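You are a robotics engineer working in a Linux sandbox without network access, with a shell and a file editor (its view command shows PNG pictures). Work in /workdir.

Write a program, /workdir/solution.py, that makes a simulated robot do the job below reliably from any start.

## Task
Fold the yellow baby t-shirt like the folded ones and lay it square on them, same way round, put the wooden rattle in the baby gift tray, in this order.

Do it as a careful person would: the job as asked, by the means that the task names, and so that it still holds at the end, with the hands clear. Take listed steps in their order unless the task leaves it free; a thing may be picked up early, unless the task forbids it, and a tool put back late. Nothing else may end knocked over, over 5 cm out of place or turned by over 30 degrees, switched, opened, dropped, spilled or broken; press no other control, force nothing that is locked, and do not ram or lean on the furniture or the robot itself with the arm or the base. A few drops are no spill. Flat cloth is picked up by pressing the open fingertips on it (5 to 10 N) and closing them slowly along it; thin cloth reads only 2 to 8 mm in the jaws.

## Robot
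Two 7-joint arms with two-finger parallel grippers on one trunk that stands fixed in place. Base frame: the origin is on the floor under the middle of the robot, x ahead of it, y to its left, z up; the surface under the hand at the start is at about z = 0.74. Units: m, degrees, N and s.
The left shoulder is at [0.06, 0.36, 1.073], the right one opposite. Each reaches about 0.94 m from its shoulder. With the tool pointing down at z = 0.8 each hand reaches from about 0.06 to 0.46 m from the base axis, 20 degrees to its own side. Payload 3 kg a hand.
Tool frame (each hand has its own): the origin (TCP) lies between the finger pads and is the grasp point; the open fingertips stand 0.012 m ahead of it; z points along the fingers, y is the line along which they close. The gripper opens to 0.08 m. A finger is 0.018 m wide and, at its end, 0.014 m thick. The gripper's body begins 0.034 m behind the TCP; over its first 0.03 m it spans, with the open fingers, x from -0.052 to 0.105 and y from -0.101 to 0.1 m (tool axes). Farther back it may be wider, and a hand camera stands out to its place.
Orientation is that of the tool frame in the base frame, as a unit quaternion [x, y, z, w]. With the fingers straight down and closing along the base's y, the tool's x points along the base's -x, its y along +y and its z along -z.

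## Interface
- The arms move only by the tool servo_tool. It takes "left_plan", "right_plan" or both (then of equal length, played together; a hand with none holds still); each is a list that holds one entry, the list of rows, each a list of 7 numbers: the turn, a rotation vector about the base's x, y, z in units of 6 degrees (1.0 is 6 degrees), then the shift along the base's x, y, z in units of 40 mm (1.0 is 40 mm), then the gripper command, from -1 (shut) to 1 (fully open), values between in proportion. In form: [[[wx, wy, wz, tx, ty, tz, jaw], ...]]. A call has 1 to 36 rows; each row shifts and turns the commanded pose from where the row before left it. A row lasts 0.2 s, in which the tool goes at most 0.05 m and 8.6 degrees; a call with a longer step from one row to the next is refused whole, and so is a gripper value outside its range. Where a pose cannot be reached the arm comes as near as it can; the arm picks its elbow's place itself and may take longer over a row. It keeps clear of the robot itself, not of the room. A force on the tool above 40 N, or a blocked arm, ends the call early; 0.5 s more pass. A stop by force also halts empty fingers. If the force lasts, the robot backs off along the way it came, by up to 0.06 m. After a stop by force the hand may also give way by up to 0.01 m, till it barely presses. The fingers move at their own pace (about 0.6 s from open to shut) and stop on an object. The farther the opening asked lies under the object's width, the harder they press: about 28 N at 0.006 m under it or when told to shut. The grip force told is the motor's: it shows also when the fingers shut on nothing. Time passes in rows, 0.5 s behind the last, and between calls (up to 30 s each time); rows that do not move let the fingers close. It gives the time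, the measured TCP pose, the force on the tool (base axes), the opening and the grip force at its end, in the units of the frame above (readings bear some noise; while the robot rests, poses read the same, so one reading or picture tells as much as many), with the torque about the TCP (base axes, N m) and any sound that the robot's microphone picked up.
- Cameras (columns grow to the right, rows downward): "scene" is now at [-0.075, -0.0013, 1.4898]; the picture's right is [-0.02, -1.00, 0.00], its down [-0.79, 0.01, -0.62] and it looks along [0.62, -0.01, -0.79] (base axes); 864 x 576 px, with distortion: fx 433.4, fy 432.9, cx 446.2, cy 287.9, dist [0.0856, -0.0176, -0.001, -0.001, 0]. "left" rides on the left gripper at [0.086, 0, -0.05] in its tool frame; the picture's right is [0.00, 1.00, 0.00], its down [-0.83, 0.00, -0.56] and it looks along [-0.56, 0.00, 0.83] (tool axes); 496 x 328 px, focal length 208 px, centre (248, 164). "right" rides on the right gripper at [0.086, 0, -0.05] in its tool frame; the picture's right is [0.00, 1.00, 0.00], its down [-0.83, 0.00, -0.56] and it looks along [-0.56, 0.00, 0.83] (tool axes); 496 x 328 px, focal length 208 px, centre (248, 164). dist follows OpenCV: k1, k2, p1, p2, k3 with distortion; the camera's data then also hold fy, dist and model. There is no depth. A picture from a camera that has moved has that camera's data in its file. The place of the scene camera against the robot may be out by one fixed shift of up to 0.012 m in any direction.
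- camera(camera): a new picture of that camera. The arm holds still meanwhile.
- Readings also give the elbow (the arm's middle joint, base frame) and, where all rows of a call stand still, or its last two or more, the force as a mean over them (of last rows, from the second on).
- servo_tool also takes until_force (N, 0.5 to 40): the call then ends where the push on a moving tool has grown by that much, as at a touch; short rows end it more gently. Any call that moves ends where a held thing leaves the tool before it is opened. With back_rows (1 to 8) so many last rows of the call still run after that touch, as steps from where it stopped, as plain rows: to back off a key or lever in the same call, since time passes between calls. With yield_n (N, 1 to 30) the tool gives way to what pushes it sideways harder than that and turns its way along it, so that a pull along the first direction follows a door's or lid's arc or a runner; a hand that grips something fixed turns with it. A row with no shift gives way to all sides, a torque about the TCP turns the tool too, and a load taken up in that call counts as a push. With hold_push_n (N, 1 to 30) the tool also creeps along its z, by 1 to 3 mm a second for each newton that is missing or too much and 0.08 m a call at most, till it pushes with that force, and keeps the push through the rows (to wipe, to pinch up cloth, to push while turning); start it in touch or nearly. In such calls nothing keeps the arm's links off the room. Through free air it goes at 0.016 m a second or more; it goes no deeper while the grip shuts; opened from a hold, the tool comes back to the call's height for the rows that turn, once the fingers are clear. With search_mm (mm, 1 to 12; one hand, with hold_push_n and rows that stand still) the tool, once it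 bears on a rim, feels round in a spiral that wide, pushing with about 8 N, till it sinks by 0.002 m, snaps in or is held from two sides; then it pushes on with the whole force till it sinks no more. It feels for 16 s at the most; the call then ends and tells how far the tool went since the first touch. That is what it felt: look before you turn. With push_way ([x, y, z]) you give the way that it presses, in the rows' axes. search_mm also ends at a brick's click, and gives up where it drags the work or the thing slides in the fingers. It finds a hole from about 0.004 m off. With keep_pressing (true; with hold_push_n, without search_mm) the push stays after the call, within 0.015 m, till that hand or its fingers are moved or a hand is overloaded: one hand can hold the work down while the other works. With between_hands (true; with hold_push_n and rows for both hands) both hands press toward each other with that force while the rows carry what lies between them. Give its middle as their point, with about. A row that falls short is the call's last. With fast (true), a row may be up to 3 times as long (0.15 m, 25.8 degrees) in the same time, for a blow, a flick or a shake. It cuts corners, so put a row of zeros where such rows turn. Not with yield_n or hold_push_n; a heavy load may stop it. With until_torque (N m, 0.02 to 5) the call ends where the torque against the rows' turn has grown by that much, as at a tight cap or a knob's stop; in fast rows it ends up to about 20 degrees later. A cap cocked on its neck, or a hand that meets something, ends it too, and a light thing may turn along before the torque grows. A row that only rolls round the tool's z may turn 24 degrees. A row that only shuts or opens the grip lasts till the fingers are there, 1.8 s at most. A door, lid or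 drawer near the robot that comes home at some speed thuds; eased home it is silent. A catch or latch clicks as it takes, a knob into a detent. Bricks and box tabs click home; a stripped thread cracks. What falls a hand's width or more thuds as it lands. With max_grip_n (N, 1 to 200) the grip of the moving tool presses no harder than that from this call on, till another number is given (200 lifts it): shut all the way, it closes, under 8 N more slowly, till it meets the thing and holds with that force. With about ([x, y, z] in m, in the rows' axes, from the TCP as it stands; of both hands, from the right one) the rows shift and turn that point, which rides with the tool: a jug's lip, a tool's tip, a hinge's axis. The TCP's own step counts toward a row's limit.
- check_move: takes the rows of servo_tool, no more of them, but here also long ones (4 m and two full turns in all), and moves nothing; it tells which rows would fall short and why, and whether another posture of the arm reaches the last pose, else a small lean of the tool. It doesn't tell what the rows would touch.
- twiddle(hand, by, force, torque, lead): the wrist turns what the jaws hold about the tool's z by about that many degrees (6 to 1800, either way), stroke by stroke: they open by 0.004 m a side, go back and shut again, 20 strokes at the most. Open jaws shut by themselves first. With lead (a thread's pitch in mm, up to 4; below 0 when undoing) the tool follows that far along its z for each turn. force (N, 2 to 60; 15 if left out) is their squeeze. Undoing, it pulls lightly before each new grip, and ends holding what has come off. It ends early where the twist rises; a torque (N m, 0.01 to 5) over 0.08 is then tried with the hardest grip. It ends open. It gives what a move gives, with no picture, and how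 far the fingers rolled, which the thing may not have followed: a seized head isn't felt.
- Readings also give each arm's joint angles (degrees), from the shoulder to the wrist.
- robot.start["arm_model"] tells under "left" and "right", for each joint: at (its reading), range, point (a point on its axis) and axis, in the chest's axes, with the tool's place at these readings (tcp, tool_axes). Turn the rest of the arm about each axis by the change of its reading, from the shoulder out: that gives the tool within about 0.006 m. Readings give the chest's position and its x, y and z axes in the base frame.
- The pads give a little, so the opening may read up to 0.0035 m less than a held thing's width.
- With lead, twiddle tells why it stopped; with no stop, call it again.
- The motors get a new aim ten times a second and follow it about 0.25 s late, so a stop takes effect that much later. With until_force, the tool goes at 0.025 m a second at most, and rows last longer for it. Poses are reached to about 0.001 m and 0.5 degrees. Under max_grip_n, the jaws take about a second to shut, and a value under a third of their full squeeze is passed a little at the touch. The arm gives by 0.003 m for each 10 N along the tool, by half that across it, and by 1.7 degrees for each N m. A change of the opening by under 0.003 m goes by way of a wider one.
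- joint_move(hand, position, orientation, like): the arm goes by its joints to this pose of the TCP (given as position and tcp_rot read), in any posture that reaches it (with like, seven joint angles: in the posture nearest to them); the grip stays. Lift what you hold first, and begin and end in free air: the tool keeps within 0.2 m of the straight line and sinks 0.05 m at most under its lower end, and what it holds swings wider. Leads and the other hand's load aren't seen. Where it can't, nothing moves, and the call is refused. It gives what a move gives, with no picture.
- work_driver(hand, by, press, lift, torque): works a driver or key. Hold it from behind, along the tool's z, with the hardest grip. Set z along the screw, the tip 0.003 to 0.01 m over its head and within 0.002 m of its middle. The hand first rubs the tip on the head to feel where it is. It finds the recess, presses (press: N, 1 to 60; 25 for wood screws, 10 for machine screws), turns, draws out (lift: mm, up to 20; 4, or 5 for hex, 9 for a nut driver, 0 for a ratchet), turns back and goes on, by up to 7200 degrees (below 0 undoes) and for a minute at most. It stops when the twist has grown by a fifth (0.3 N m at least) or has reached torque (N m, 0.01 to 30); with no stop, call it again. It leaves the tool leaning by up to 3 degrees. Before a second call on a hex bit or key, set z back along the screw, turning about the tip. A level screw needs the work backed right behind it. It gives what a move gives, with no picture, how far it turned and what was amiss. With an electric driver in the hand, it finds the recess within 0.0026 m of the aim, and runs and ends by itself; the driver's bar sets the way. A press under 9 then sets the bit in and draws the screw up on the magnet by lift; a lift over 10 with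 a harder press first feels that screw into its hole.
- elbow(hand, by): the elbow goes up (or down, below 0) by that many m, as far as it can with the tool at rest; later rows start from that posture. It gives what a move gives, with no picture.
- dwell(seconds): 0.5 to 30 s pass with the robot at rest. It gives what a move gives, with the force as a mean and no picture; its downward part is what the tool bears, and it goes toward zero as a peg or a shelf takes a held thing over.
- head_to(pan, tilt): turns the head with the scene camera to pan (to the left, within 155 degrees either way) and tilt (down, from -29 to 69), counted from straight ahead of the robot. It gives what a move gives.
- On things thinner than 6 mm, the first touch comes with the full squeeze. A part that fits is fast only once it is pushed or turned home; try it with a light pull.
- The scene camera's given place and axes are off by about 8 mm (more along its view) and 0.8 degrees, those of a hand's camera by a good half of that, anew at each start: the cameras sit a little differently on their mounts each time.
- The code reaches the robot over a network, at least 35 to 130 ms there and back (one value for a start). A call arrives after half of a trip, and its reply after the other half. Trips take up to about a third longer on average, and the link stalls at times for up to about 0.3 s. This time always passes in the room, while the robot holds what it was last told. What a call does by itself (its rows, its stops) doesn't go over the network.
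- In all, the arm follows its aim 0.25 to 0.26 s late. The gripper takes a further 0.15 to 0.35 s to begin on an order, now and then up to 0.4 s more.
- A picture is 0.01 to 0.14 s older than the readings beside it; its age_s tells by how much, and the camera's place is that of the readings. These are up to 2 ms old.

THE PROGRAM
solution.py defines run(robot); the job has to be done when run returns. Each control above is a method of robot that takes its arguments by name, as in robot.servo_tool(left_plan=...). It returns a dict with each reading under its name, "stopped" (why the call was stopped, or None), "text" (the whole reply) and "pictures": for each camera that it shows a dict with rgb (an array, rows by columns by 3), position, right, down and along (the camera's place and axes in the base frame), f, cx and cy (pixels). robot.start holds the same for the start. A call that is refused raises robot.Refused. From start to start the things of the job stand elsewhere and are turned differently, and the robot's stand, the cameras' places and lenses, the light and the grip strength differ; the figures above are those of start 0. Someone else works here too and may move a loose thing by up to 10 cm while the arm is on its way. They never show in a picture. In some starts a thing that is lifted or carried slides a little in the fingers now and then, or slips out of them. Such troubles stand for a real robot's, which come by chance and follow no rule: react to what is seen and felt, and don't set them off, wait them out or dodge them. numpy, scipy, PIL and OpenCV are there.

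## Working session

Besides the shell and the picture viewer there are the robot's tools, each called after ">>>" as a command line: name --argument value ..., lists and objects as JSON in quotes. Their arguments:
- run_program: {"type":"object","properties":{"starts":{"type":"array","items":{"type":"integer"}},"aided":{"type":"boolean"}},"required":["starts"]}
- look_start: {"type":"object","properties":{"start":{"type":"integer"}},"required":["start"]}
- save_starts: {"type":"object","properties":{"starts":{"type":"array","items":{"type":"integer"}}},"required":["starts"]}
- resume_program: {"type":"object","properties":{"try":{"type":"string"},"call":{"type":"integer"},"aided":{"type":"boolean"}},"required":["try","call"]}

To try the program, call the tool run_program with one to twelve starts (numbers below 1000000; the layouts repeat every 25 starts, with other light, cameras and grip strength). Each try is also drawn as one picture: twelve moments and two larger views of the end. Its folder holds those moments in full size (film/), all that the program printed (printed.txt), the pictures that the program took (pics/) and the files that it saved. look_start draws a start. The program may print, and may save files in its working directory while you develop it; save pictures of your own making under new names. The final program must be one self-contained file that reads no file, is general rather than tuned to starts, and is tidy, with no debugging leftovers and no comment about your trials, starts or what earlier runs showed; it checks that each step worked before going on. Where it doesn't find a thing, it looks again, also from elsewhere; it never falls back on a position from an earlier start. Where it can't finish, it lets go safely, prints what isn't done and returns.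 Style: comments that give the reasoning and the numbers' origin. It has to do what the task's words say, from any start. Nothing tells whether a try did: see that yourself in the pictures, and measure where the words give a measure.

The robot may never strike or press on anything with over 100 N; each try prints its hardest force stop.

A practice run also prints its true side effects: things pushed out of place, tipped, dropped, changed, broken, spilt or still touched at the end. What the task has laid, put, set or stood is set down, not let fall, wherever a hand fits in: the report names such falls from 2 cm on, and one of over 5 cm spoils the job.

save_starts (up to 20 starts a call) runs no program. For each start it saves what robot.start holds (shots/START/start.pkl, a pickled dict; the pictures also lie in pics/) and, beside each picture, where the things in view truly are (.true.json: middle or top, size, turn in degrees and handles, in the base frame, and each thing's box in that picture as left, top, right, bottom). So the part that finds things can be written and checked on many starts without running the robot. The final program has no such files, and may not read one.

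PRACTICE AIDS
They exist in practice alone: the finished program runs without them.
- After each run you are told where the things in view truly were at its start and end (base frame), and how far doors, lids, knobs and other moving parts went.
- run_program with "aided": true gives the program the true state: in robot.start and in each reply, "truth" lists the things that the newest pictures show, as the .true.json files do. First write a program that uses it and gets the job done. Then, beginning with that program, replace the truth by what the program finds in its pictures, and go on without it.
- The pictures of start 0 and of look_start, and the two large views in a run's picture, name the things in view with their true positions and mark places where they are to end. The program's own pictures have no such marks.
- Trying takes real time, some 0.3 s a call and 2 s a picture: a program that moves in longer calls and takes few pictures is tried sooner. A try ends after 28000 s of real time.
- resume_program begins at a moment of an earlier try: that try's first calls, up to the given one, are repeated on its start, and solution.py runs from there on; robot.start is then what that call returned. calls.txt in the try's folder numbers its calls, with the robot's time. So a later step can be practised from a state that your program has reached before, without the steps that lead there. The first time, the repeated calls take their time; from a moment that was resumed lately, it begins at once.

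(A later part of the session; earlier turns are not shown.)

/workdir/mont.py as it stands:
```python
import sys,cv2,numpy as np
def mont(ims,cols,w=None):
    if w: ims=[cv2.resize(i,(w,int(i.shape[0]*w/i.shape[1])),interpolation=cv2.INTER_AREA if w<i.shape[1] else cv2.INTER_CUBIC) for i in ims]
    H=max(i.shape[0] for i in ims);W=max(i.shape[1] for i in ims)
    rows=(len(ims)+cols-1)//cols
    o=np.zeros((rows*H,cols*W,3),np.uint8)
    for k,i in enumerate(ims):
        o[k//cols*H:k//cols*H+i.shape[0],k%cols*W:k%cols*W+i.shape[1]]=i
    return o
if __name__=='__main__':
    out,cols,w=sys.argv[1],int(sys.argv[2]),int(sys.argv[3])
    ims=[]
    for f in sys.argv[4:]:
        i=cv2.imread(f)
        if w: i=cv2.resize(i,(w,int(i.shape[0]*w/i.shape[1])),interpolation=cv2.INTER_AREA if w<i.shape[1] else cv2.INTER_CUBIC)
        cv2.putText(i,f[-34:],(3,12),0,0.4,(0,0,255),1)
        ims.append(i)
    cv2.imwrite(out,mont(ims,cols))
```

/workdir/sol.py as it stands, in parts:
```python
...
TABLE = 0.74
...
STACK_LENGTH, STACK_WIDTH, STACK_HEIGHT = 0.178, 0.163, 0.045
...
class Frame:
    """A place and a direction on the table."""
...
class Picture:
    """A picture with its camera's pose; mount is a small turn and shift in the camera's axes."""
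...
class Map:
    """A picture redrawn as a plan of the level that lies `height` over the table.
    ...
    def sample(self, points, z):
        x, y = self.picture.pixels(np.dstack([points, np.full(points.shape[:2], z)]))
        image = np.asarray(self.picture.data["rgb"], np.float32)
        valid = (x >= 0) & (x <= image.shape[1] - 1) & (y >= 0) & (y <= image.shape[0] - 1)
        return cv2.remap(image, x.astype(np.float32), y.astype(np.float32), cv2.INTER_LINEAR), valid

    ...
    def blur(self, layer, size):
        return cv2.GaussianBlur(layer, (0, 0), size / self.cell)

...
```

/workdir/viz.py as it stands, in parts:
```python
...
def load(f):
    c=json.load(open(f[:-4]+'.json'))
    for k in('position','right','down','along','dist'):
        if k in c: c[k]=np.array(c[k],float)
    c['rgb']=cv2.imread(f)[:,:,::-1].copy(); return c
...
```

```bash
cd /workdir; cat src/b_see.py
```

```text
# -------------------------------------------------------------------------------- seeing

class Picture:
    """A picture with its camera's pose; mount is a small turn and shift in the camera's axes."""

    def __init__(self, data, mount=np.zeros(6)):
        self.data = data
        axes = np.column_stack([data["right"], data["down"], data["along"]])
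        self.axes = axes @ Rotation.from_rotvec(mount[:3]).as_matrix()
        self.position = np.asarray(data["position"]) + axes @ mount[3:]

    def pixels(self, points):
        seen = (points - self.position) @ self.axes
        depth = np.maximum(seen[..., 2], 1e-3)
        x, y = seen[..., 0] / depth, seen[..., 1] / depth
        if self.data.get("dist") is not None:
            k1, k2, p1, p2, k3 = self.data["dist"]
            r2 = np.minimum(x * x + y * y, 3.0)     # the polynomial only holds inside the picture
            gain = 1 + r2 * (k1 + r2 * (k2 + r2 * k3))
            x, y = (x * gain + 2 * p1 * x * y + p2 * (r2 + 2 * x * x),
                    y * gain + 2 * p2 * x * y + p1 * (r2 + 2 * y * y))
        return self.data["cx"] + self.data["f"] * x, self.data["cy"] + self.data.get("fy", self.data["f"]) * y

    def hits(self, rays, z):
        """Where rays, given in the camera's axes, meet the level z."""
        rays = rays @ self.axes.T
        return (self.position + rays * ((z - self.position[2]) / rays[:, 2:]))[:, :2]


class Map:
    """A picture redrawn as a plan of the level that lies `height` over the table.

    Rows run along x and columns along y. Colours are logarithms of ratios to the table's own
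    colour in the same picture, which takes out the light and the camera's cast.
    """

    def __init__(self, picture, height, middle, half, cell=0.001):
        self.picture, self.cell = picture, cell
        half = np.broadcast_to(half, 2)
        self.corner = np.asarray(middle[:2]) - half
        self.points = self.world(np.moveaxis(np.indices((2 * half / cell).astype(int)), 0, -1))
        rgb, self.valid = self.sample(self.points, TABLE + height)
        # Most of what lies in reach before the robot is bare table.
        wood, seen = self.sample(np.moveaxis(np.mgrid[0.38:0.95:0.01, -0.5:0.4:0.01], 0, -1), TABLE)
        if seen.sum() < 100:
            raise Trouble("the table is not in the picture")
        red, green, blue = np.moveaxis(np.log((rgb + 4) / (np.median(wood[seen], axis=0) + 4)), -1, 0)
        self.redness, self.yellowness, self.brightness = (
            np.where(self.valid, layer, 0).astype(np.float32) for layer in (red - green, green - blue, green))

    def sample(self, points, z):
        x, y = self.picture.pixels(np.dstack([points, np.full(points.shape[:2], z)]))
        image = np.asarray(self.picture.data["rgb"], np.float32)
        valid = (x >= 0) & (x <= image.shape[1] - 1) & (y >= 0) & (y <= image.shape[0] - 1)
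        return cv2.remap(image, x.astype(np.float32), y.astype(np.float32), cv2.INTER_LINEAR), valid

    def world(self, cells):
        return self.corner + np.asarray(cells) * self.cell

    def read(self, layer, points):
        cells = np.moveaxis((np.asarray(points) - self.corner) / self.cell, -1, 0)
        return ndimage.map_coordinates(np.asarray(layer, np.float32), cells, order=1)

    def blur(self, layer, size):
        return cv2.GaussianBlur(layer, (0, 0), size / self.cell)

    def morph(self, mask, operation, size):
        kernel = cv2.getStructuringElement(cv2.MORPH_ELLIPSE, (2 * round(size / self.cell / 2) + 1,) * 2)
        return cv2.morphologyEx(mask.astype(np.uint8), operation, kernel) > 0

    def fill(self, polygon):
        cells = np.round((polygon - self.corner) / self.cell)[:, ::-1].astype(np.int32)
        return cv2.fillPoly(np.zeros(self.valid.shape, np.uint8), [cells], 1) > 0

    def area(self, mask):
        return mask.sum() * self.cell ** 2

    def largest(self, mask, weight=None):
        labels, count = ndimage.label(mask)
        if not count:
            return mask
        sizes = ndimage.sum(mask if weight is None else weight, labels, range(1, count + 1))
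        return ndimage.binary_fill_holes(labels == 1 + np.argmax(sizes))

    def outline(self, mask):
        contours, _ = cv2.findContours(mask.astype(np.uint8), cv2.RETR_EXTERNAL, cv2.CHAIN_APPROX_NONE)
        points = self.world(max(contours, key=len)[:, 0, ::-1])
        return along(ndimage.gaussian_filter1d(points, 1.5, axis=0, mode="wrap"), spacing=0.001)

    def yellow(self):
        """The shirt is 0.32 yellower than the table, no redder and much brighter; pale wood
        is at most 0.2 yellower, and redder."""
        yellowness, redness = self.blur(self.yellowness, 0.001), self.blur(self.redness, 0.002)
        mask = (yellowness - 1.5 * np.maximum(redness, 0) > 0.18) & (redness > -0.17) & (self.brightness > -0.6)
        mask = self.morph(self.morph(mask, cv2.MORPH_OPEN, 0.004), cv2.MORPH_CLOSE, 0.006)
        return self.largest(mask, (yellowness > 0.25) & (self.brightness > 0))


class Cloth:
    """The yellow shirt as a map shows it."""

    def __init__(self, plan, mask=None):
        self.plan, self.mask = plan, plan.yellow() if mask is None else mask
        self.area = plan.area(self.mask)
        if self.area < 0.008:       # even in a heap it covers three times as much
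            raise Trouble("the yellow shirt is not in view")
        self.points = plan.points[self.mask]
        self.outline = plan.outline(self.mask)
        self.middle = (self.outline.min(0) + self.outline.max(0)) / 2

    def covers(self, polygon):
        return float(self.mask[self.plan.fill(polygon)].mean())

    def outside(self, polygon, margin):
        """The area of cloth that lies more than the margin outside the polygon."""
        return self.plan.area(self.mask & ~self.plan.morph(self.plan.fill(polygon), cv2.MORPH_DILATE, 2 * margin))

    def edge(self, frame, width=0.016):
        """How far the cloth runs on along the frame's u, in a lane as wide as a finger."""
        steps = np.arange(0, 0.4, 0.001)
        lanes = np.stack(np.meshgrid(steps, np.linspace(-width / 2, width / 2, 9)), -1)
        return float(np.median(steps[np.argmax(self.plan.read(self.mask, frame.world(lanes)) < 0.5, axis=1)]))

    def flower(self):
        """The middle of the white print on the front (0.06 across), or None."""
        inner = self.plan.morph(self.mask, cv2.MORPH_ERODE, 0.008)
        white = self.plan.largest(inner & (self.plan.blur(self.plan.yellowness, 0.002) < 0)
                                  & (self.plan.brightness > np.median(self.plan.brightness[self.mask])))
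        return self.plan.points[white].mean(0) if self.plan.area(white) > 0.0008 else None


def fit_mount(pictures):
    """Finds how a hand camera sits on its mount, from pictures taken at one spot with the hand
    turned: only the true mount puts each detail at the same place in all of them."""
    first = Picture(pictures[0])
    level = TABLE + 0.015       # details lie between the table and the top of the things on it
    plans = [Map(Picture(data), level - TABLE, first.position + [0.08, 0, 0], (0.2, 0.3), 0.002) for data in pictures]
    greys = [np.clip(128 + 200 * (plan.blur(plan.brightness, 0.002) - plan.blur(plan.brightness, 0.02)), 0, 255)
             .astype(np.uint8) for plan in plans]
    pairs = []
    for other in range(1, len(plans)):
        both = plans[0].morph(plans[0].valid & plans[other].valid, cv2.MORPH_ERODE, 0.06)
        start = cv2.goodFeaturesToTrack(greys[0], 200, 0.02, 6, mask=both.astype(np.uint8), blockSize=7)
        if start is None:
            continue
        end, found, _ = cv2.calcOpticalFlowPyrLK(greys[0], greys[other], start, None, winSize=(17, 17), maxLevel=2)
        back, _, _ = cv2.calcOpticalFlowPyrLK(greys[other], greys[0], end, None, winSize=(17, 17), maxLevel=2)
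        good = ((found > 0) & (np.linalg.norm(back - start, axis=2) < 0.3)
                & (np.linalg.norm(end - start, axis=2) < 10))[:, 0]
        pairs.append([(pictures[k], (np.column_stack([plans[k].world(cells[good, 0, ::-1]), np.full(good.sum(), level)])
                                     - plans[k].picture.position) @ plans[k].picture.axes)
                      for k, cells in ((0, start), (other, end))])
    spread = np.array([0.008] * 3 + [0.004] * 3)    # the mounts' stated error, in rad and m

    def misfit(scaled):
        gaps = [Picture(a, scaled * spread).hits(rays_a, level) - Picture(b, scaled * spread).hits(rays_b, level)
                for (a, rays_a), (b, rays_b) in pairs]
        return np.concatenate([gap.ravel() / 0.001 for gap in gaps] + [scaled])

    rough = least_squares(misfit, np.zeros(6), loss="soft_l1").x
    return least_squares(misfit, rough, loss="cauchy").x * spread


def find_stack(plan):
    """The frame of the top folded shirt, which is 0.28 less red than the table and brighter."""
    green = (plan.blur(plan.redness, 0.0015) < -0.16) & (plan.brightness > -0.15) & (np.abs(plan.yellowness) < 0.2)
    mask = plan.largest(plan.morph(green, cv2.MORPH_OPEN, 0.012))
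    if not 0.6 < plan.area(mask) / (STACK_LENGTH * STACK_WIDTH) < 1.25:
        raise Trouble("the folded shirts are not in view")
    middle, outline, model = plan.points[mask].mean(0), plan.outline(mask), along(whole(STACK_HALF))
    # Its print sits off the middle, away from the collar.
    print_ = plan.largest(plan.morph(mask, cv2.MORPH_ERODE, 0.02) & ~green, plan.brightness)
    angles = [heading(middle - plan.points[print_].mean(0))] if plan.area(print_) > 0.0005 else range(0, 360, 30)
    return max((fit_outline(model, outline, Frame(middle, angle)) for angle in angles), key=lambda fit: fit[1])[0]


def find_tray(plan, stack):
    """The frame of the tray round the stack: its rim shows as a thin bright line."""
    ridge = np.clip(plan.blur(plan.brightness, 0.0015) - plan.blur(plan.brightness, 0.006), -0.15, 0.15)
    u, v = TRAY_LENGTH / 2 - 0.003, TRAY_WIDTH / 2 - 0.003      # the middle of the rim
    rim = along(box(-u, u, -v, v), spacing=0.008)
    shifts = np.mgrid[-0.08:0.0801:0.002, -0.026:0.0261:0.002].reshape(2, -1).T
    fits = []
    for turn in np.arange(-8, 8.1, 1.0):
        frame = stack.shifted(0, 0, turn)
        scores = plan.read(ridge, frame.world(rim + shifts[:, None])).mean(1)
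        fits.append((scores.max(), frame.shifted(*shifts[scores.argmax()])))
    score, frame = max(fits, key=lambda fit: fit[0])
    if score < 0.03:
        raise Trouble("the tray is not in view")
    return frame


def find_rattle(plan):
    """The rattle's frame: the ball's middle, with u along the handle. The band round the ball
    is 0.26 redder and 0.29 less yellow than the table; roses are bluer, red paint is darker."""
    redness, yellowness = plan.blur(plan.redness, 0.0015), plan.blur(plan.yellowness, 0.0015)
    pink = ((redness > 0.08) & (redness < 0.45) & (redness - yellowness > 0.25) & (redness + yellowness > -0.2)
            & (yellowness < -0.05) & (plan.brightness > -0.35))
    wood = np.clip(plan.brightness + 2 * plan.redness + np.maximum(plan.yellowness, 0), -0.3, 0.9)
    grid = np.mgrid[-0.032:0.098:0.002, -0.031:0.032:0.002].reshape(2, -1).T
    depth = np.minimum(np.linalg.norm(grid, axis=1) - BALL_RADIUS - 0.002, np.hypot(
        grid[:, 0] - np.clip(grid[:, 0], 0, HANDLE_END - HANDLE_RADIUS), grid[:, 1]) - HANDLE_RADIUS)
    grid, depth = grid[depth < 0.008], depth[depth < 0.008]
    parts = [np.where(depth < 0, 1 / np.sum(part & (depth < 0)), -1 / np.sum(part & (depth >= 0))) * part
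             for part in (grid[:, 0] < 0.028, grid[:, 0] >= 0.028)]

    def contrasts(frame):
        # The handle slopes down to the table, so the map shows its end nearer to the camera.
        points, eye = frame.world(grid), plan.picture.position
        sunk = (BALL_RADIUS - HANDLE_RADIUS) * np.maximum(grid[:, :1], 0) / HANDLE_END
        return np.array(parts) @ plan.read(wood, points + (eye[:2] - points) * sunk / (eye[2] - TABLE))

    fits = []
    labels, count = ndimage.label(plan.morph(pink, cv2.MORPH_CLOSE, 0.008))
    for label in range(1, count + 1):
        band = labels == label
        if not 0.00008 < plan.area(band) < 0.0015:      # the band shows as about 0.04 by 0.012
            continue
        frame = max((Frame(plan.points[band].mean(0), angle) for angle in range(0, 360, 5)),
                    key=lambda f: contrasts(f).sum())
        for step in (0.004, 0.004, 0.002, 0.002, 0.002, 0.001, 0.001, 0.001):
            frame = max((frame.shifted(u * step, v * step, turn * step * 1000) for u in (-1, 0, 1)
                         for v in (-1, 0, 1) for turn in (-1, 0, 1)), key=lambda f: contrasts(f).sum())
        fits.append((contrasts(frame).min(), frame))
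    score, frame = max(fits, key=lambda fit: fit[0], default=(0, None))
    if score < 0.15:
        raise Trouble("the rattle is not in view")
    return frame


def far_corners(cloth):
    """Pairs of sharp corners of a heap, those far apart first. Each corner is a frame on the spot
    to pinch, whose v runs along the corner's straighter edge."""
    outline = cloth.outline
    ahead, behind = (unit(np.roll(outline, shift, 0) - outline) for shift in (-14, 14))
    inward = unit(ahead + behind)
    bend = 180 - np.degrees(np.arccos(np.clip(np.sum(ahead * behind, 1), -1, 1)))
    bend *= cloth.plan.read(cloth.mask, outline + 0.006 * inward) > 0.5
    corners = []
    for k in np.flatnonzero((bend == ndimage.maximum_filter1d(bend, 31, mode="wrap")) & (bend > 20)):
        edges = []
        for way in (1, -1):
            run = outline[(k + way * np.arange(5, 50)) % len(outline)]
            _, spread, axes = np.linalg.svd(run - run.mean(0), full_matrices=False)
            yaw = wrap(heading(axes[0]) + 90, 0, 180)
            edges.append((spread[1] / spread[0] + abs(yaw) / 900, yaw))     # of equals, the lesser turn
        corners.append((Frame(outline[k] + 0.018 * inward[k], min(edges)[1]), min(bend[k], 75)))
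    pairs = [(np.linalg.norm(a.origin - b.origin) + 0.0008 * (bend_a + bend_b), a, b)
             for a, bend_a in corners for b, bend_b in corners if a.origin[1] > b.origin[1]]
    return [{"left": a, "right": b} for _, a, b in sorted(pairs, key=lambda pair: -pair[0])]


def find_hem(cloth):
    """The shirt's frame as its hem gives it, or None: a straight edge of the body's width
    between two square corners."""
    u, v = SHIRT_LENGTH, SHIRT_HALF_WIDTH
    model = along([(u - 0.08, v), (u, v), (u, -v), (u - 0.08, -v)], closed=False, spacing=0.004)
    fits = []
    for angle in range(0, 360, 20):
        frame = Frame(cloth.points.mean(0), angle)
        frame, share = fit_outline(model, cloth.outline, frame.shifted(cloth.edge(frame, 0.1) - u))
        if cloth.covers(frame.world(box(u - 0.08, u, -v, v))) > 0.85:
            fits.append((share, frame))
    share, frame = max(fits, key=lambda fit: fit[0], default=(0, None))
    return frame if share > 0.7 else None


def choose_bench(plan, cloth, tray):
    """Where to lay the shirt out, collar towards the robot: on bare table, with room for the
    hands beside the sleeves, and with the hem in reach of both arms."""
    yellowness, redness, brightness = (plan.blur(layer, 0.006) for layer in (plan.yellowness, plan.redness, plan.brightness))
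    shirt = plan.morph(cloth.mask, cv2.MORPH_DILATE, 0.05)
    # The floor is 0.24 less yellow than the table; the table's near edge runs across the view.
    floor = np.median(yellowness[:, np.abs(plan.points[0, :, 1]) < 0.25], axis=1) < -0.1
    near_edge = plan.points[floor & (plan.points[:, 0, 0] < cloth.middle[0]), 0, 0].max(initial=plan.corner[0]) + 0.015
    things = (np.abs(yellowness) > 0.16) | (np.abs(redness) > 0.14) | (np.abs(brightness - plan.blur(brightness, 0.03)) > 0.3)
    things &= ~shirt & (plan.points[..., 0] > near_edge + 0.1)
    things |= plan.fill(tray.world(box(-TRAY_LENGTH / 2, TRAY_LENGTH / 2, -TRAY_WIDTH / 2, TRAY_WIDTH / 2)))
    room = (ndimage.distance_transform_edt(~things) - ndimage.distance_transform_edt(things)) * plan.cell
    room = room.astype(np.float32)
    outline = along(whole(OPEN_HALF), spacing=0.01)
    footprint = np.vstack([outline, outline * (1, 0.6), outline * (1, 0.2)])
    hands = np.array([(0.17, 0.265), (0.17, -0.265)])       # the grippers' outer ends, pinching the cuffs

    def cost(frame):
        stretch = max(overreach(hand, frame.at(SHIRT_LENGTH, SIDE[hand] * FOLD_AT, 0.015), pointing()) for hand in HANDS)
        lacks = (2 * (0.03 - plan.read(room, frame.world(footprint)).min()),
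                 -plan.read(room, frame.world(hands)).min(),
                 2 * (near_edge + 0.025 - frame.origin[0]),
                 stretch + 0.01)
        return sum(max(lack, 0) ** 2 for lack in lacks) + (frame.angle / 1200) ** 2 + ((frame.origin[0] - 0.36) / 8) ** 2 + (frame.origin[1] / 40) ** 2

    best = min((Frame((x, y), 0) for x in np.arange(0.26, 0.46, 0.04) for y in np.arange(-0.4, 0.41, 0.02)), key=cost)
    for step in (0.02, 0.01, 0.01, 0.01, 0.005, 0.005):
        best = min((best.shifted(u * step, v * step, turn * step * 300) for u in (-1, 0, 1)
                    for v in (-1, 0, 1) for turn in (-1, 0, 1)), key=cost)
    if plan.read(room, best.world(footprint)).min() < 0:
        raise Trouble("there is no room on the table to fold the shirt")
    return best
```

```bash
cd /workdir; cat src/c_move.py src/z_dev.py; cat rep.py
```

```text
# -------------------------------------------------------------------------------- moving

# What is left out stays as it is. step is the way a row (0.2 s) goes at most, rows their least number.
Goal = namedtuple("Goal", "position rotation opening step rows", defaults=(None, None, None, 0.04, 1))


class Arms:
    """Moves the hands along legs, each a dict of Goals by hand, and keeps the latest readings."""

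    def __init__(self, robot):
        self.robot, self.reading = robot, robot.start
        self.opening = dict.fromkeys(HANDS, OPEN)

    def call(self, control, **arguments):
        try:
            reply = getattr(self.robot, control)(**arguments)
        except self.robot.Refused as refusal:
            raise Trouble(f"{control} was refused: {refusal}") from None
        if "left_position" in reply:
            self.reading = reply
        return reply

    def position(self, hand):
        return np.array(self.reading[hand + "_position"])

    def rotation(self, hand):
        return Rotation.from_quat(self.reading[hand + "_tcp_rot"])

    def width(self, hand):
        return self.reading[hand + "_grip_width"]

    def holds(self, hand):
        """Empty jaws read 0, and a single layer of cloth over 0.001."""
        return self.opening[hand] == SHUT and self.width(hand) > 0.0008

    def move(self, *legs, **options):
        hands = [hand for hand in HANDS if any(hand in leg for leg in legs)]
        now = {hand: Goal(self.position(hand), self.rotation(hand), self.opening[hand]) for hand in hands}
        rows = {hand: [] for hand in hands}
        for leg in legs:
            changes, count = {}, 1
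            for hand in hands:
                last, asked = now[hand], leg.get(hand, Goal())
                goal = Goal(*(old if new is None else new for old, new in zip(last, asked)))
                if asked.position is not None:
                    goal = goal._replace(rotation=lean_to_reach(hand, goal.position, goal.rotation)[0])
                turn = (goal.rotation * last.rotation.inv()).as_rotvec(degrees=True)
                shift = goal.position - last.position
                count = max(count, goal.rows, np.linalg.norm(shift) / goal.step, np.linalg.norm(turn) / 7.5)
                now[hand], changes[hand] = goal, np.append(turn / 6, shift / 0.04)
            count = int(np.ceil(count))
            for hand in hands:
                rows[hand] += [(changes[hand] / count).tolist() + [2 * now[hand].opening / OPEN - 1]] * count
        for first in range(0, len(rows[hands[0]]), MAX_ROWS):
            held = [hand for hand in hands if self.holds(hand)]
            plans = {hand: rows[hand][first:first + MAX_ROWS] for hand in hands}
            reply = self.call("servo_tool", **{hand + "_plan": [plans[hand]] for hand in hands}, **options)
            for hand in hands:
                self.opening[hand] = (plans[hand][-1][6] + 1) * OPEN / 2
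            if any(self.opening[hand] == SHUT and not self.holds(hand) for hand in held):
                raise Trouble("a hand has lost its hold")
            if reply["stopped"] and "as was asked" in reply["stopped"]:
                return True
            if reply["stopped"]:
                raise Trouble(reply["stopped"])
        if "hold_push_n" not in options:
            for hand in hands:
                if np.linalg.norm(self.position(hand) - now[hand].position) > 0.02:
                    raise Trouble(f"the {hand} hand has not got to its goal")
        return False

    def lift(self, hands, height):
        """Straight up, for those that are lower."""
        leg = {hand: Goal(np.append(self.position(hand)[:2], TABLE + height))
               for hand in hands if self.position(hand)[2] < TABLE + height - 0.02}
        if leg:
            self.move(leg)

    def park(self, *hands):
        """Takes empty hands up and out to the side, out of the cameras' and each other's way."""
        hands = hands or HANDS
        spots = {hand: np.array([0.45, 0.5 * SIDE[hand], TABLE + 0.3]) for hand in hands}
        away = [hand for hand in hands if np.linalg.norm(self.position(hand) - spots[hand]) > 0.02]
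        if away:
            self.lift(away, 0.16)
            self.move({hand: Goal((self.position(hand) * 2 + spots[hand]) / 3) for hand in away},
                      {hand: Goal(spots[hand], pointing(), OPEN) for hand in away})
        for hand in hands:
            if abs(self.reading[hand + "_joint angles"][2]) > 60:       # the elbow has swung round
                self.call("joint_move", hand=hand, position=spots[hand].tolist(),
                          orientation=pointing().as_quat().tolist(), like=[0, -20, 0, 148, 0, 52, 0])

    def let_go(self):
        """Lowers what is still held till it lies, opens the hands and takes them away."""
        for hand in HANDS:
            if self.holds(hand) and self.position(hand)[2] > TABLE + 0.1:
                self.move({hand: Goal(np.append(self.position(hand)[:2], TABLE + 0.1), step=0.03)
                           for hand in HANDS if self.holds(hand)})
            if self.holds(hand):
                self.move({hand: Goal(np.append(self.position(hand)[:2], TABLE + 0.02), step=0.005)}, until_force=3)
        self.move({hand: Goal(opening=max(self.width(hand) + 0.012, 0.03) if self.width(hand) < 0.06 else OPEN, rows=3)
                   for hand in HANDS})
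        self.park()




# ======== development wrapper
import pickle, time, traceback, functools
np.set_printoptions(precision=3, suppress=True, linewidth=200)
_LOG = open('log.txt', 'w'); _PICS = []; _STK = []
def log(*a): print(*a, file=_LOG); _LOG.flush()
Frame.__repr__ = lambda s: 'F(%.3f,%.3f,%.1f)' % (*s.origin, s.angle)
_call = Arms.call; _N = [0]
def call(s, control, **k):
    r = _call(s, control, **k); _N[0] += 1
    for l in r['text'].split('\n'):
        if not l.startswith(('left_', 'right_', 'time', 'chest', 'head pan', 'taken', 'left joints', 'right joints', 'stops so far', 'stopped in')) and 'as was asked' not in l: log('  TXT', _N[0], l[:300])
    if control == 'camera':
        _PICS.append(dict(n=_N[0], cam=k['camera'], tag='/'.join(_STK), data=r['pictures'][k['camera']], truth=r.get('truth'), mount=_J[0].mounts[k['camera']]))
    elif 'left_position' in r:
        log('   .', _N[0], 't', r['time'], '/'.join(_STK[-2:]), *[f"| {h[0]} {np.array(r[h+'_position'])} F{r[h+'_wrist_force']} w{r[h+'_grip_width']} g{r[h+'_grasp_force']} q{np.round(r[h+'_joint angles']).astype(int).tolist()}" for h in HANDS if h + '_plan' in k])
    return r
Arms.call = call; _J = []
_init = Job.__init__
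def init(s, robot): _init(s, robot); _J.append(s)
Job.__init__ = init
_tinit = Trouble.__init__
def tinit(s, *a): Exception.__init__(s, *a); log('TROUBLE', _N[0], '/'.join(_STK), *a)
Trouble.__init__ = tinit
def traced(name, f):
    def g(s, *a, **k):
        _STK.append(name)
        if name not in ('pinch', 'see_shirt', 'lies_open', 'see_stack'): log('>', _N[0], name, *[x for x in a if isinstance(x, (Frame, str))])
        try:
            r = f(s, *a, **k)
            if name == 'survey': log('  bench', s.bench, 'stack', s.stack, 'tray', s.tray)
            if name == 'lies_open': log('  open', r, getattr(s, 'cover', ''))
            return r
        finally:
            _STK.pop()
            if name == 'pinch': log('  pinched', _N[0], *[(h[0], s.arms.position(h).round(4).tolist()[2], s.arms.width(h), s.arms.reading[h + '_grasp_force']) for h in a[0]])
    return g
for _n in 'survey pinch spread lay_out lies_open see_shirt see_stack fold_side fold_up carry rattle'.split():
    if hasattr(Job, _n): setattr(Job, _n, traced(_n, getattr(Job, _n)))
_run = run
def run(robot):
    t0 = time.time()
    try: _run(robot)
    except Exception: log(traceback.format_exc())
    finally:
        log('END', _N[0], 'real', round(time.time() - t0))
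        for p in _PICS: p['data'] = dict(p['data'], rgb=cv2.imencode('.png', np.asarray(p['data']['rgb']))[1])
        pickle.dump(dict(pics=_PICS, job={k: (v.origin, v.angle) if isinstance(v, Frame) else v for k, v in vars(_J[0]).items() if k in ('mounts', 'stack', 'tray', 'bench')}), open('pics.pkl', 'wb'))
import sys,glob,pickle,re
from sol import *
from mont import mont
def loadrun(d):
    D=pickle.load(open(d+'/pics.pkl','rb'))
    for p in D['pics']: p['data']['rgb']=cv2.imdecode(p['data']['rgb'],1); p['P']=Picture(p['data'],p['mount'])
    return D
def orth(P,cen,half,h,N):
    g=np.linspace(half,-half,N); X,Y=np.meshgrid(cen[0]+g,cen[1]+g,indexing='ij'); x,y=P.pixels(np.dstack([X,Y,X*0+TABLE+h]))
    return cv2.remap(P.data['rgb'],x.astype('f'),y.astype('f'),cv2.INTER_CUBIC)[:,:,::-1].copy()
def dirs(r):
    if r=='-': r=sorted(glob.glob('runs/*'))[-1][5:8]
    return sorted(glob.glob(f'runs/{r}*'),key=lambda d:int(d.split('start')[1]))
if __name__=='__main__':
    rows=[];N=int(sys.argv[2]) if len(sys.argv)>2 else 220
    pat=sys.argv[3] if len(sys.argv)>3 else None
    for d in dirs(sys.argv[1]):
        if len(sys.argv)>4 and d.split('start')[1] not in sys.argv[4].split(','): continue
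        D=loadrun(d); ims=[]
        for p in D['pics']:
            P=p['P']
            if pat:
                if not re.search(pat,p['tag']+':'+p['cam']): continue
            elif p['cam']=='scene' or re.search('survey|spread|see_stack|pinch',p['tag']) or P.position[2]<1.05: continue
            if p['cam']=='scene': im=orth(P,Frame(*D['job']['bench']).world([0.17,0]),0.26,0.005,N)
            elif p['cam']=='left' and P.position[2]>1.05:
                st=Frame(*D['job']['stack']); c=st.world([-0.04,0]); im=orth(P,c,0.2,0.055,N)
                q=(c+0.2-st.world(box(-0.089,0.089,-0.0815,0.0815)))/0.4*(N-1)
                for a in q: cv2.circle(im,(int(a[1]+.5),int(a[0]+.5)),2,(0,0,255),-1)
            else: im=orth(P,P.position[:2]*0.5+0.5*P.hits(np.array([[0,0,1.]]),TABLE)[0]-[0.035,0],0.22,0.008,N)
            im=np.clip(im*(110/np.median(im[...,1])),0,255).astype(np.uint8)
            cv2.putText(im,'%s #%d %s'%(d.split('start')[1],p['n'],p['tag'][-14:]),(2,12),0,0.4,(255,255,255),1); ims.append(im)
        C=1980//N
        if ims: rows.append(mont(ims,C))
    cv2.imwrite('v/c.jpg',np.vstack(rows))
```

```bash
cd /workdir; cat src/d_job.py
```

```text
# ------------------------------------------------------------------------------- the job

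class Job:
    def __init__(self, robot):
        self.arms = Arms(robot)
        self.mounts = {camera: np.zeros(6) for camera in HANDS + ("scene",)}
        self.stack = self.tray = self.bench = None

    # ---- Looking.

    def picture(self, camera):
        return Picture(self.arms.call("camera", camera=camera)["pictures"][camera], self.mounts[camera])

    def overview(self, height):
        return Map(self.picture("scene"), height, (0.56, 0.0), (0.44, 0.7), 0.002)

    @staticmethod
    def camera_over(place, height, rotation):
        return Goal(np.append(place[:2], TABLE + height) - rotation.apply(CAMERA_AT), rotation, OPEN)

    def from_above(self, hand, place, yaw=0.0):
        """A hand's picture from 0.4 m over a place, which takes in the whole shirt. The camera
        looks straight down where the arm's reach allows, else ahead from nearer by."""
        self.arms.park(*(other for other in HANDS if other != hand))
        for slant in range(0, 41, 5):
            spot = Frame(place, yaw).world([-0.4 * np.tan(np.radians(slant / 2)), 0])
            goal = self.camera_over(spot, 0.4, pointing(yaw, slant - CAMERA_TILT))
            if overreach(hand, goal.position, goal.rotation) < 0:
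                break
        self.arms.lift([hand], 0.12)
        self.arms.move({hand: goal}, {hand: Goal()})
        return self.picture(hand)

    def see_cloth(self, place, height=0.008):
        # 0.035 ahead of the middle, where the fingers hide none of it.
        picture = self.from_above("right", np.asarray(place) + (0.035, 0))
        return Cloth(Map(picture, height, place, 0.3))

    def see_stack(self):
        self.arms.park()
        rough = find_stack(self.overview(STACK_HEIGHT))
        picture = self.from_above("left", rough.origin)
        self.stack = find_stack(Map(picture, STACK_HEIGHT - 0.005, rough.origin, 0.25))
        self.tray = find_tray(Map(picture, TRAY_HEIGHT, self.stack.origin, 0.3), self.stack)

    def survey(self):
        """Calibrates the hand cameras, and finds the tray and the room to work in."""
        pictures = {hand: [] for hand in HANDS}
        self.arms.lift(HANDS, 0.25)
        for yaw, slant in ((0, 0), (60, 0), (-60, 0), (0, 30)):
            self.arms.move({hand: self.camera_over((0.45, 0.28 * SIDE[hand]), 0.4, pointing(yaw, slant - CAMERA_TILT))
                            for hand in HANDS}, {"left": Goal()})
            for hand in HANDS:
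                pictures[hand].append(self.picture(hand).data)
        for hand in HANDS:
            self.mounts[hand] = fit_mount(pictures[hand])
        self.arms.call("head_to", pan=-3, tilt=52)
        self.see_stack()
        self.arms.park()
        plan = self.overview(0)
        self.bench = choose_bench(plan, Cloth(plan), self.tray)

    # ---- Handling cloth.

    def pinch(self, spots, opening, height=0.023):
        """Pinches cloth at (place, rotation) by hand. Bare table stops the TCP 0.012 over it, so
        the last centimetre is gone by force."""
        def over(level, step):
            return {hand: Goal(np.append(place, TABLE + level), rotation, opening, step)
                    for hand, (place, rotation) in spots.items()}

        if len(spots) == 2:     # turn the hands while they are still well apart
            self.arms.move({hand: goal._replace(position=goal.position + (-0.03, 0.12 * SIDE[hand], 0))
                            for hand, goal in over(height + 0.16, 0.04).items()})
        self.arms.move(over(height + 0.1, 0.04))
        self.arms.move(over(height + 0.04, 0.04), over(height + 0.012, 0.015))
        self.arms.move(over(height, 0.015))
        still = {hand: Goal(rows=2) for hand in spots}
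        self.arms.move(still, {hand: Goal(opening=SHUT) for hand in spots}, still, hold_push_n=8)
        if not all(self.arms.holds(hand) for hand in spots):
            raise Trouble("the fingers have not caught the cloth")

    def spread(self, place):
        """Takes the heap by its two farthest corners, stretches it and draws it out on the table."""
        plans = [Map(self.from_above("right", place + (shift, 0)), 0.006, place, 0.3) for shift in (0.04, -0.08)]
        # Only what is yellow from both sides lies low; high folds shift with the view.
        cloth = Cloth(plans[0], plans[0].largest(plans[0].yellow() & plans[1].yellow()))
        corners = far_corners(cloth)[0]
        spots = {}
        for hand, corner in corners.items():
            inward = np.sign(corner.local(cloth.points.mean(0)))
            # An open finger reaches 0.034 from the TCP, and has to miss the tray's rim.
            while np.all(np.abs(self.tray.local(corner.world([0, -0.034 * inward[1]])))
                         < (TRAY_LENGTH / 2 + 0.008, TRAY_WIDTH / 2 + 0.008)):
                corner = corner.shifted(0, 0.002 * inward[1])
            spots[hand] = corner.origin, pointing(corner.angle, 8 * inward[0])
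        self.pinch(spots, 0.04)

        middle = (spots["left"][0] + spots["right"][0]) / 2

        def raised(left, right, step):
            return {hand: Goal(np.append(middle + 1.15 * (spots[hand][0] - middle), TABLE + height),
                               pointing(corners[hand].angle), step=step) for hand, height in zip(HANDS, (left, right))}

        def abreast(u, half, height, step=0.03):
            return {hand: Goal(self.bench.at(u, SIDE[hand] * half, height),
                               pointing(self.bench.angle - 15 - 15 * SIDE[hand], 0, -5 * SIDE[hand]), step=step) for hand in HANDS}

        # Lifted slack and lopsided, whatever lies across the line between the hands slides off it.
        self.arms.move(raised(0.08, 0.11, 0.02), raised(0.23, 0.39, 0.03), abreast(0.22, 0.135, 0.36))
        self.arms.move(abreast(0.22, 0.21, 0.36, 0.005), until_force=3)
        half = np.linalg.norm(self.arms.position("left") - self.arms.position("right")) / 2 - 0.008
        self.arms.move(abreast(0.3, half, 0.29), abreast(0.26, half, 0.24), abreast(0.06, half, 0.06),
                       abreast(0.03, half, 0.03, 0.02))
        self.arms.move({hand: Goal(opening=0.04, rows=2) for hand in HANDS}, abreast(0.03, half, 0.16))

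    def lay_out(self, cloth, hem):
        """Takes the hem's corners and lays the shirt flat on the bench, its collar towards the robot."""
        spots = {}
        yaw = wrap(hem.angle, 0, 180)
        for hand in HANDS:
            side = SIDE[hand] if abs(wrap(hem.angle)) < 90 else -SIDE[hand]
            inside = hem.shifted(SHIRT_LENGTH - 0.025, side * (SHIRT_HALF_WIDTH - 0.025))
            u, v = cloth.edge(inside), cloth.edge(inside.shifted(0, 0, 90 * side))
            # Closing across the side seam takes both layers; at the open hem it would take one.
            spots[hand] = inside.world([u - 0.012, side * (v - 0.008)]), pointing(yaw, 6, -4 * SIDE[hand])
        self.pinch(spots, 0.04)

        def line(u, height, step=0.035, half=SHIRT_HALF_WIDTH - 0.004):
            return {hand: Goal(self.bench.at(u, SIDE[hand] * half, height),
                               pointing(self.bench.angle, 0, -8 * SIDE[hand]), step=step) for hand in HANDS}

        self.arms.move({hand: Goal(self.arms.position(hand) + (0, 0, 0.045), step=0.02) for hand in HANDS},
                       line(0.2, 0.26), line(0.24, 0.38), line(0.33, 0.37))
        for _ in range(6):
            # Lifted sleeves droop to the side that lay below and would be caught under it again.
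            # Laid on the other side in between, they come down on top and fall open.
            self.arms.move(line(0.32, 0.33), line(0.27, 0.27), line(0.04, 0.1))
            self.arms.move(line(0.06, 0.21), line(0.06, 0.36), line(-0.02, 0.38))
            self.arms.move(line(-0.03, 0.34), line(0.02, 0.28), line(0.26, 0.06), line(0.32, 0.035, 0.02))
            if self.lies_open(Cloth(self.overview(0.005))):
                break
            self.arms.move(line(0.3, 0.21), line(0.3, 0.36), line(0.33, 0.37))
        else:
            raise Trouble("the shirt does not fall open")
        slack = SHIRT_HALF_WIDTH - 0.007        # or the stretched hem snaps back when it is let go
        self.arms.move(line(0.324, 0.023, half=slack), {hand: Goal(opening=0.03, rows=2) for hand in HANDS},
                       line(0.328, 0.06, half=slack), line(0.31, 0.16, half=slack))

    def lies_open(self, cloth):
        model = along(whole(OPEN_HALF))
        frame, _ = fit_outline(model[model[:, 0] < 0.26], cloth.outline, self.bench)    # hands hide the hem
        sleeve = np.array([(0.062, 0.155), SLEEVE_TIP, SLEEVE_HEEL, (0.143, 0.14)])
        parts = [sleeve, sleeve * (1, -1), box(0.02, 0.06, -0.05, 0.05)]
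        self.cover = [cloth.covers(frame.world(part)) for part in parts], self.bench.local(frame.origin)
        return abs(self.bench.local(frame.origin)[0]) < 0.035 and all(cloth.covers(frame.world(part)) > 0.7 for part in parts)

    def see_shirt(self, frame, folded):
        """The laid out shirt and its frame, with the given hands' sides folded in."""
        cloth = self.see_cloth(frame.world([SHIRT_LENGTH / 2, 0]))
        shape = whole(*(FOLDED_HALF if hand in folded else OPEN_HALF for hand in HANDS))
        return cloth, fit_outline(along(shape), cloth.outline, frame)[0]

    def fold_side(self, hand, cloth, frame):
        """Carries a cuff to its mirror image in the fold line; the whole side turns over with it."""
        side = SIDE[hand]
        cuff = np.subtract(SLEEVE_HEEL, SLEEVE_TIP)
        slant = -heading(cuff)
        sleeve = frame.shifted(*(SLEEVE_TIP + cuff / 2) * (1, side), side * (90 - slant)).shifted(-0.05)
        edge = cloth.edge(sleeve)
        start, held = frame.local(sleeve.world([[edge - 0.006, 0], [edge - 0.021, 0]]))
        end = np.array([held[0] - 0.004, side * (2 * FOLD_AT + 0.004) - held[1]])
        self.arms.park(*(other for other in HANDS if other != hand))
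        self.pinch({hand: (frame.world(start), pointing(frame.angle - side * slant))}, 0.03)

        def way(share, height, opening=None, step=0.02):
            turned = min(share, 1)
            return {hand: Goal(frame.at(*(start + share * (end - start)), height),
                               pointing(frame.angle + side * slant * (2 * turned - 1), 0, 22 * side * turned), opening, step)}

        self.arms.move(way(0.08, 0.04), way(0.3, 0.068), way(0.55, 0.07), way(0.85, 0.045), way(1, 0.029))
        self.arms.move({hand: Goal(opening=0.02, rows=2)}, way(1.2, 0.033, step=0.012), way(1.2, 0.14, step=0.04))

    @staticmethod
    def pair(frame, u, height, step=0.025, half=0.063, opening=None, lean=0.0):
        """Both hands side by side, closing along u. Back to back, with their cameras outward and
        leaning apart, they come near enough to each other for the folded shirt's width."""
        return {hand: Goal(frame.at(u, SIDE[hand] * half, height),
                           pointing(frame.angle - 90 * SIDE[hand], 11, SIDE[hand] * lean), opening, step) for hand in HANDS}

    def pinch_end(self, cloth, frame, u, height):
        """Pinches both corners of the far end, which lies about at u. Gives the frame of that end."""
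        inside = frame.shifted(u - 0.03)
        left, right = (cloth.edge(inside.shifted(0, 0, turn)) for turn in (90, -90))
        inside, half = inside.shifted(0, (left - right) / 2), np.clip((left + right) / 2 - 0.012, 0.06, 0.085)
        ends = {hand: cloth.edge(inside.shifted(0, SIDE[hand] * (half - 0.006))) for hand in HANDS}
        goals = {hand: self.pair(inside, ends[hand] - 0.007, 0, half=half)[hand] for hand in HANDS}
        self.pinch({hand: (goal.position[:2], goal.rotation) for hand, goal in goals.items()}, 0.032, height)
        return inside.shifted(np.mean(list(ends.values()))), half

    def fold_up(self, cloth, frame):
        """Brings the hem to the collar."""
        hem, half = self.pinch_end(cloth, frame, SHIRT_LENGTH, 0.023)
        # High enough to pass over the sleeves, and ending with a pull that takes up the slack.
        self.arms.move(self.pair(hem, -0.025, 0.05, half=half), self.pair(frame, 0.26, 0.11), self.pair(frame, 0.16, 0.115),
                       self.pair(frame, 0.06, 0.06), self.pair(frame, 0.025, 0.032))
        self.arms.move({hand: Goal(opening=0.02, rows=2) for hand in HANDS}, self.pair(frame, 0.0, 0.037, 0.012),
                       self.pair(frame, 0.01, 0.16, 0.04, 0.08))

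    def carry(self, frame):
        """Lifts the packet by its fold, which holds all its layers, and draws it onto the stack
        collar first, so that the side that lay below comes to lie on top."""
        self.see_stack()
        cloth = self.see_cloth(frame.world([0.09, 0]), 0.015)
        frame, _ = fit_outline(along([(0.04, 0.078), (0.17, 0.078), (0.17, -0.078), (0.04, -0.078)], closed=False), cloth.outline, frame)
        fold, half = self.pinch_end(cloth, frame, 0.17, 0.027)

        def pair(frame, u, height, step=0.025):
            return self.pair(frame, u, height, step, half)

        self.arms.move(pair(fold, -0.025, 0.06), pair(fold, -0.11, 0.18), pair(fold, -0.11, 0.27), pair(self.stack, 0.09, 0.27))
        self.arms.move(pair(self.stack, 0.085, 0.22), pair(self.stack, 0.045, 0.18), pair(self.stack, -0.04, 0.1),
                       pair(self.stack, -0.066, 0.072, 0.015))
        self.arms.move({hand: Goal(opening=0.03, rows=2) for hand in HANDS}, pair(self.stack, -0.08, 0.082, 0.01),
                       pair(self.stack, -0.08, 0.16))

    def shirt(self):
        place = Cloth(self.overview(0.01)).middle
        for _ in range(3):
            cloth = self.see_cloth(place)
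            hem = find_hem(cloth)
            if hem:
                break
            self.spread(cloth.middle)
            place = self.bench.world([0.13, 0])
        else:
            raise Trouble("the shirt's hem does not come to light")
        self.lay_out(cloth, hem)
        frame, folded = self.bench, []
        for hand in ("right", "left"):
            cloth, frame = self.see_shirt(frame, folded)
            self.fold_side(hand, cloth, frame)
            folded.append(hand)
        cloth, frame = self.see_shirt(frame, folded)
        self.fold_up(cloth, frame)
        self.carry(frame)
        self.from_above("left", self.stack.origin)

    # ---- The rattle.

    def rattle(self):
        hand = "left"
        self.arms.park()
        rattle = find_rattle(self.overview(BALL_RADIUS))
        for height in (0.16, 0.08):
            yaw = wrap(rattle.angle, -45, 180)
            self.arms.move({hand: Goal(rattle.at(0.036, 0, height), pointing(yaw), OPEN)}, {hand: Goal()})
            rattle = find_rattle(Map(self.picture(hand), BALL_RADIUS, rattle.origin, 0.2))
        yaw = wrap(rattle.angle, yaw, 180)
        self.arms.move({hand: Goal(rattle.at(0.036, 0, 0.045), pointing(yaw), 0.045, 0.02)})
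        self.arms.move({hand: Goal(rattle.at(0.036, 0, 0.021), pointing(yaw), step=0.005)}, until_force=4)
        self.arms.move({hand: Goal(opening=SHUT)}, {hand: Goal(rows=2)})
        if not 0.01 < self.arms.width(hand) < 0.045:
            raise Trouble("the fingers have not caught the rattle")
        free = -np.sign(self.tray.local(self.stack.origin)[0])
        turn = wrap(self.tray.angle + 90, -90, 180) - yaw
        spot = Frame(self.tray.world([free * 0.125, 0]), rattle.angle + turn)
        self.arms.move({hand: Goal(rattle.at(0.036, 0, 0.14), step=0.03)},
                       {hand: Goal(spot.at(0, 0, 0.14), pointing(yaw + turn), step=0.03)},
                       {hand: Goal(spot.at(0, 0, 0.05), step=0.02)})
        self.arms.move({hand: Goal(spot.at(0, 0, TRAY_FLOOR + 0.016), step=0.004)}, until_force=3)
        self.arms.move({hand: Goal(opening=self.arms.width(hand) + 0.014, rows=3)}, {hand: Goal(spot.at(0, 0, 0.16), step=0.02)})
        self.from_above("left", self.tray.origin)
        self.arms.park()


def run(robot):
    job = Job(robot)
    try:
        job.survey()
        job.shirt()
        job.rattle()
    except Trouble as trouble:
        print("Not done:", trouble)
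        job.arms.let_go()
```

```bash
cd /workdir; cat > t6.py <<'E'
import pickle,sys,json,glob,time
from sol import *
Frame.__repr__ = lambda s: 'F(%.3f,%.3f,%.1f)' % (*s.origin, s.angle)
st=pickle.load(open('shots/2/start.pkl','rb'))
P=Picture(st['pictures']['scene'])
plan=Map(P,STACK_HEIGHT,(0.56,0),(0.44,0.7),0.002)
green = (plan.blur(plan.redness, 0.0015) < -0.16) & (plan.brightness > -0.15) & (np.abs(plan.yellowness) < 0.2)
rgb,_=plan.sample(plan.points,TABLE+STACK_HEIGHT)
im=np.vstack([rgb[::-1,::-1,::-1],np.repeat(green[::-1,::-1,None]*255,3,2)]).astype(np.uint8)
cv2.imwrite('v/c.jpg',im)
E
python3 t6.py; cat shots/2/pics/*scene.true.json | head -c 1500
```

```text
{"time_s": 0.0, "things": [{"name": "yellow baby t-shirt", "centre": [0.453, 0.011, 0.761], "corners": [[0.377, -0.075, 0.754], [0.555, -0.068, 0.744], [0.483, 0.088, 0.767], [0.406, 0.105, 0.75]], "top_z": 0.802, "own_corners": [[0.389, -0.066, 0.742], [0.44, -0.053, 0.761], [0.544, -0.071, 0.743], [0.418, 0.105, 0.741]], "lies_open": 0.26, "neck": [0.539, -0.02, 0.748], "box": [496, 302, 585, 381]}, {"name": "wooden rattle", "centre": [0.784, 0.337, 0.76], "size": [0.108, 0.04, 0.04], "yaw": -87.0, "tilt": 0, "foot_top_z": [0.74, 0.78], "box": [442, 208, 477, 222]}, {"name": "tray", "top": [0.482, 0.29, 0.745], "size": [0.205, 0.33], "yaw": -82.0}, {"name": "long lavender rose", "centre": [0.646, 0.518, 0.754], "size": [0.05, 0.05, 0.699], "yaw": 180.0, "tilt": 88, "foot_top_z": [0.718, 0.79], "box": [308, 167, 432, 319]}, {"name": "folded baby t-shirt", "centre": [0.536, 0.296, 0.775], "size": [0.163, 0.178, 0.02], "yaw": -81.0, "tilt": 0, "foot_top_z": [0.765, 0.785], "box": [409, 244, 475, 297]}, {"name": "long lavender rose", "centre": [0.646, 0.607, 0.754], "size": [0.05, 0.05, 0.699], "yaw":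 180.0, "tilt": 88, "foot_top_z": [0.718, 0.79], "box": [275, 161, 410, 308]}, {"name": "folded baby t-shirt", "centre": [0.538, 0.302, 0.755], "size": [0.163, 0.178, 0.02], "yaw": -82.0, "tilt": 0, "foot_top_z": [0.743, 0.767], "box": [408, 265, 473, 303]}, {"name": "baby gift tray", "centre": [0.482, 0.29, 0.751], "size": [0.215, 0.34, 0.022], "yaw": -82.0, "tilt": 0, "foot_top_z
```

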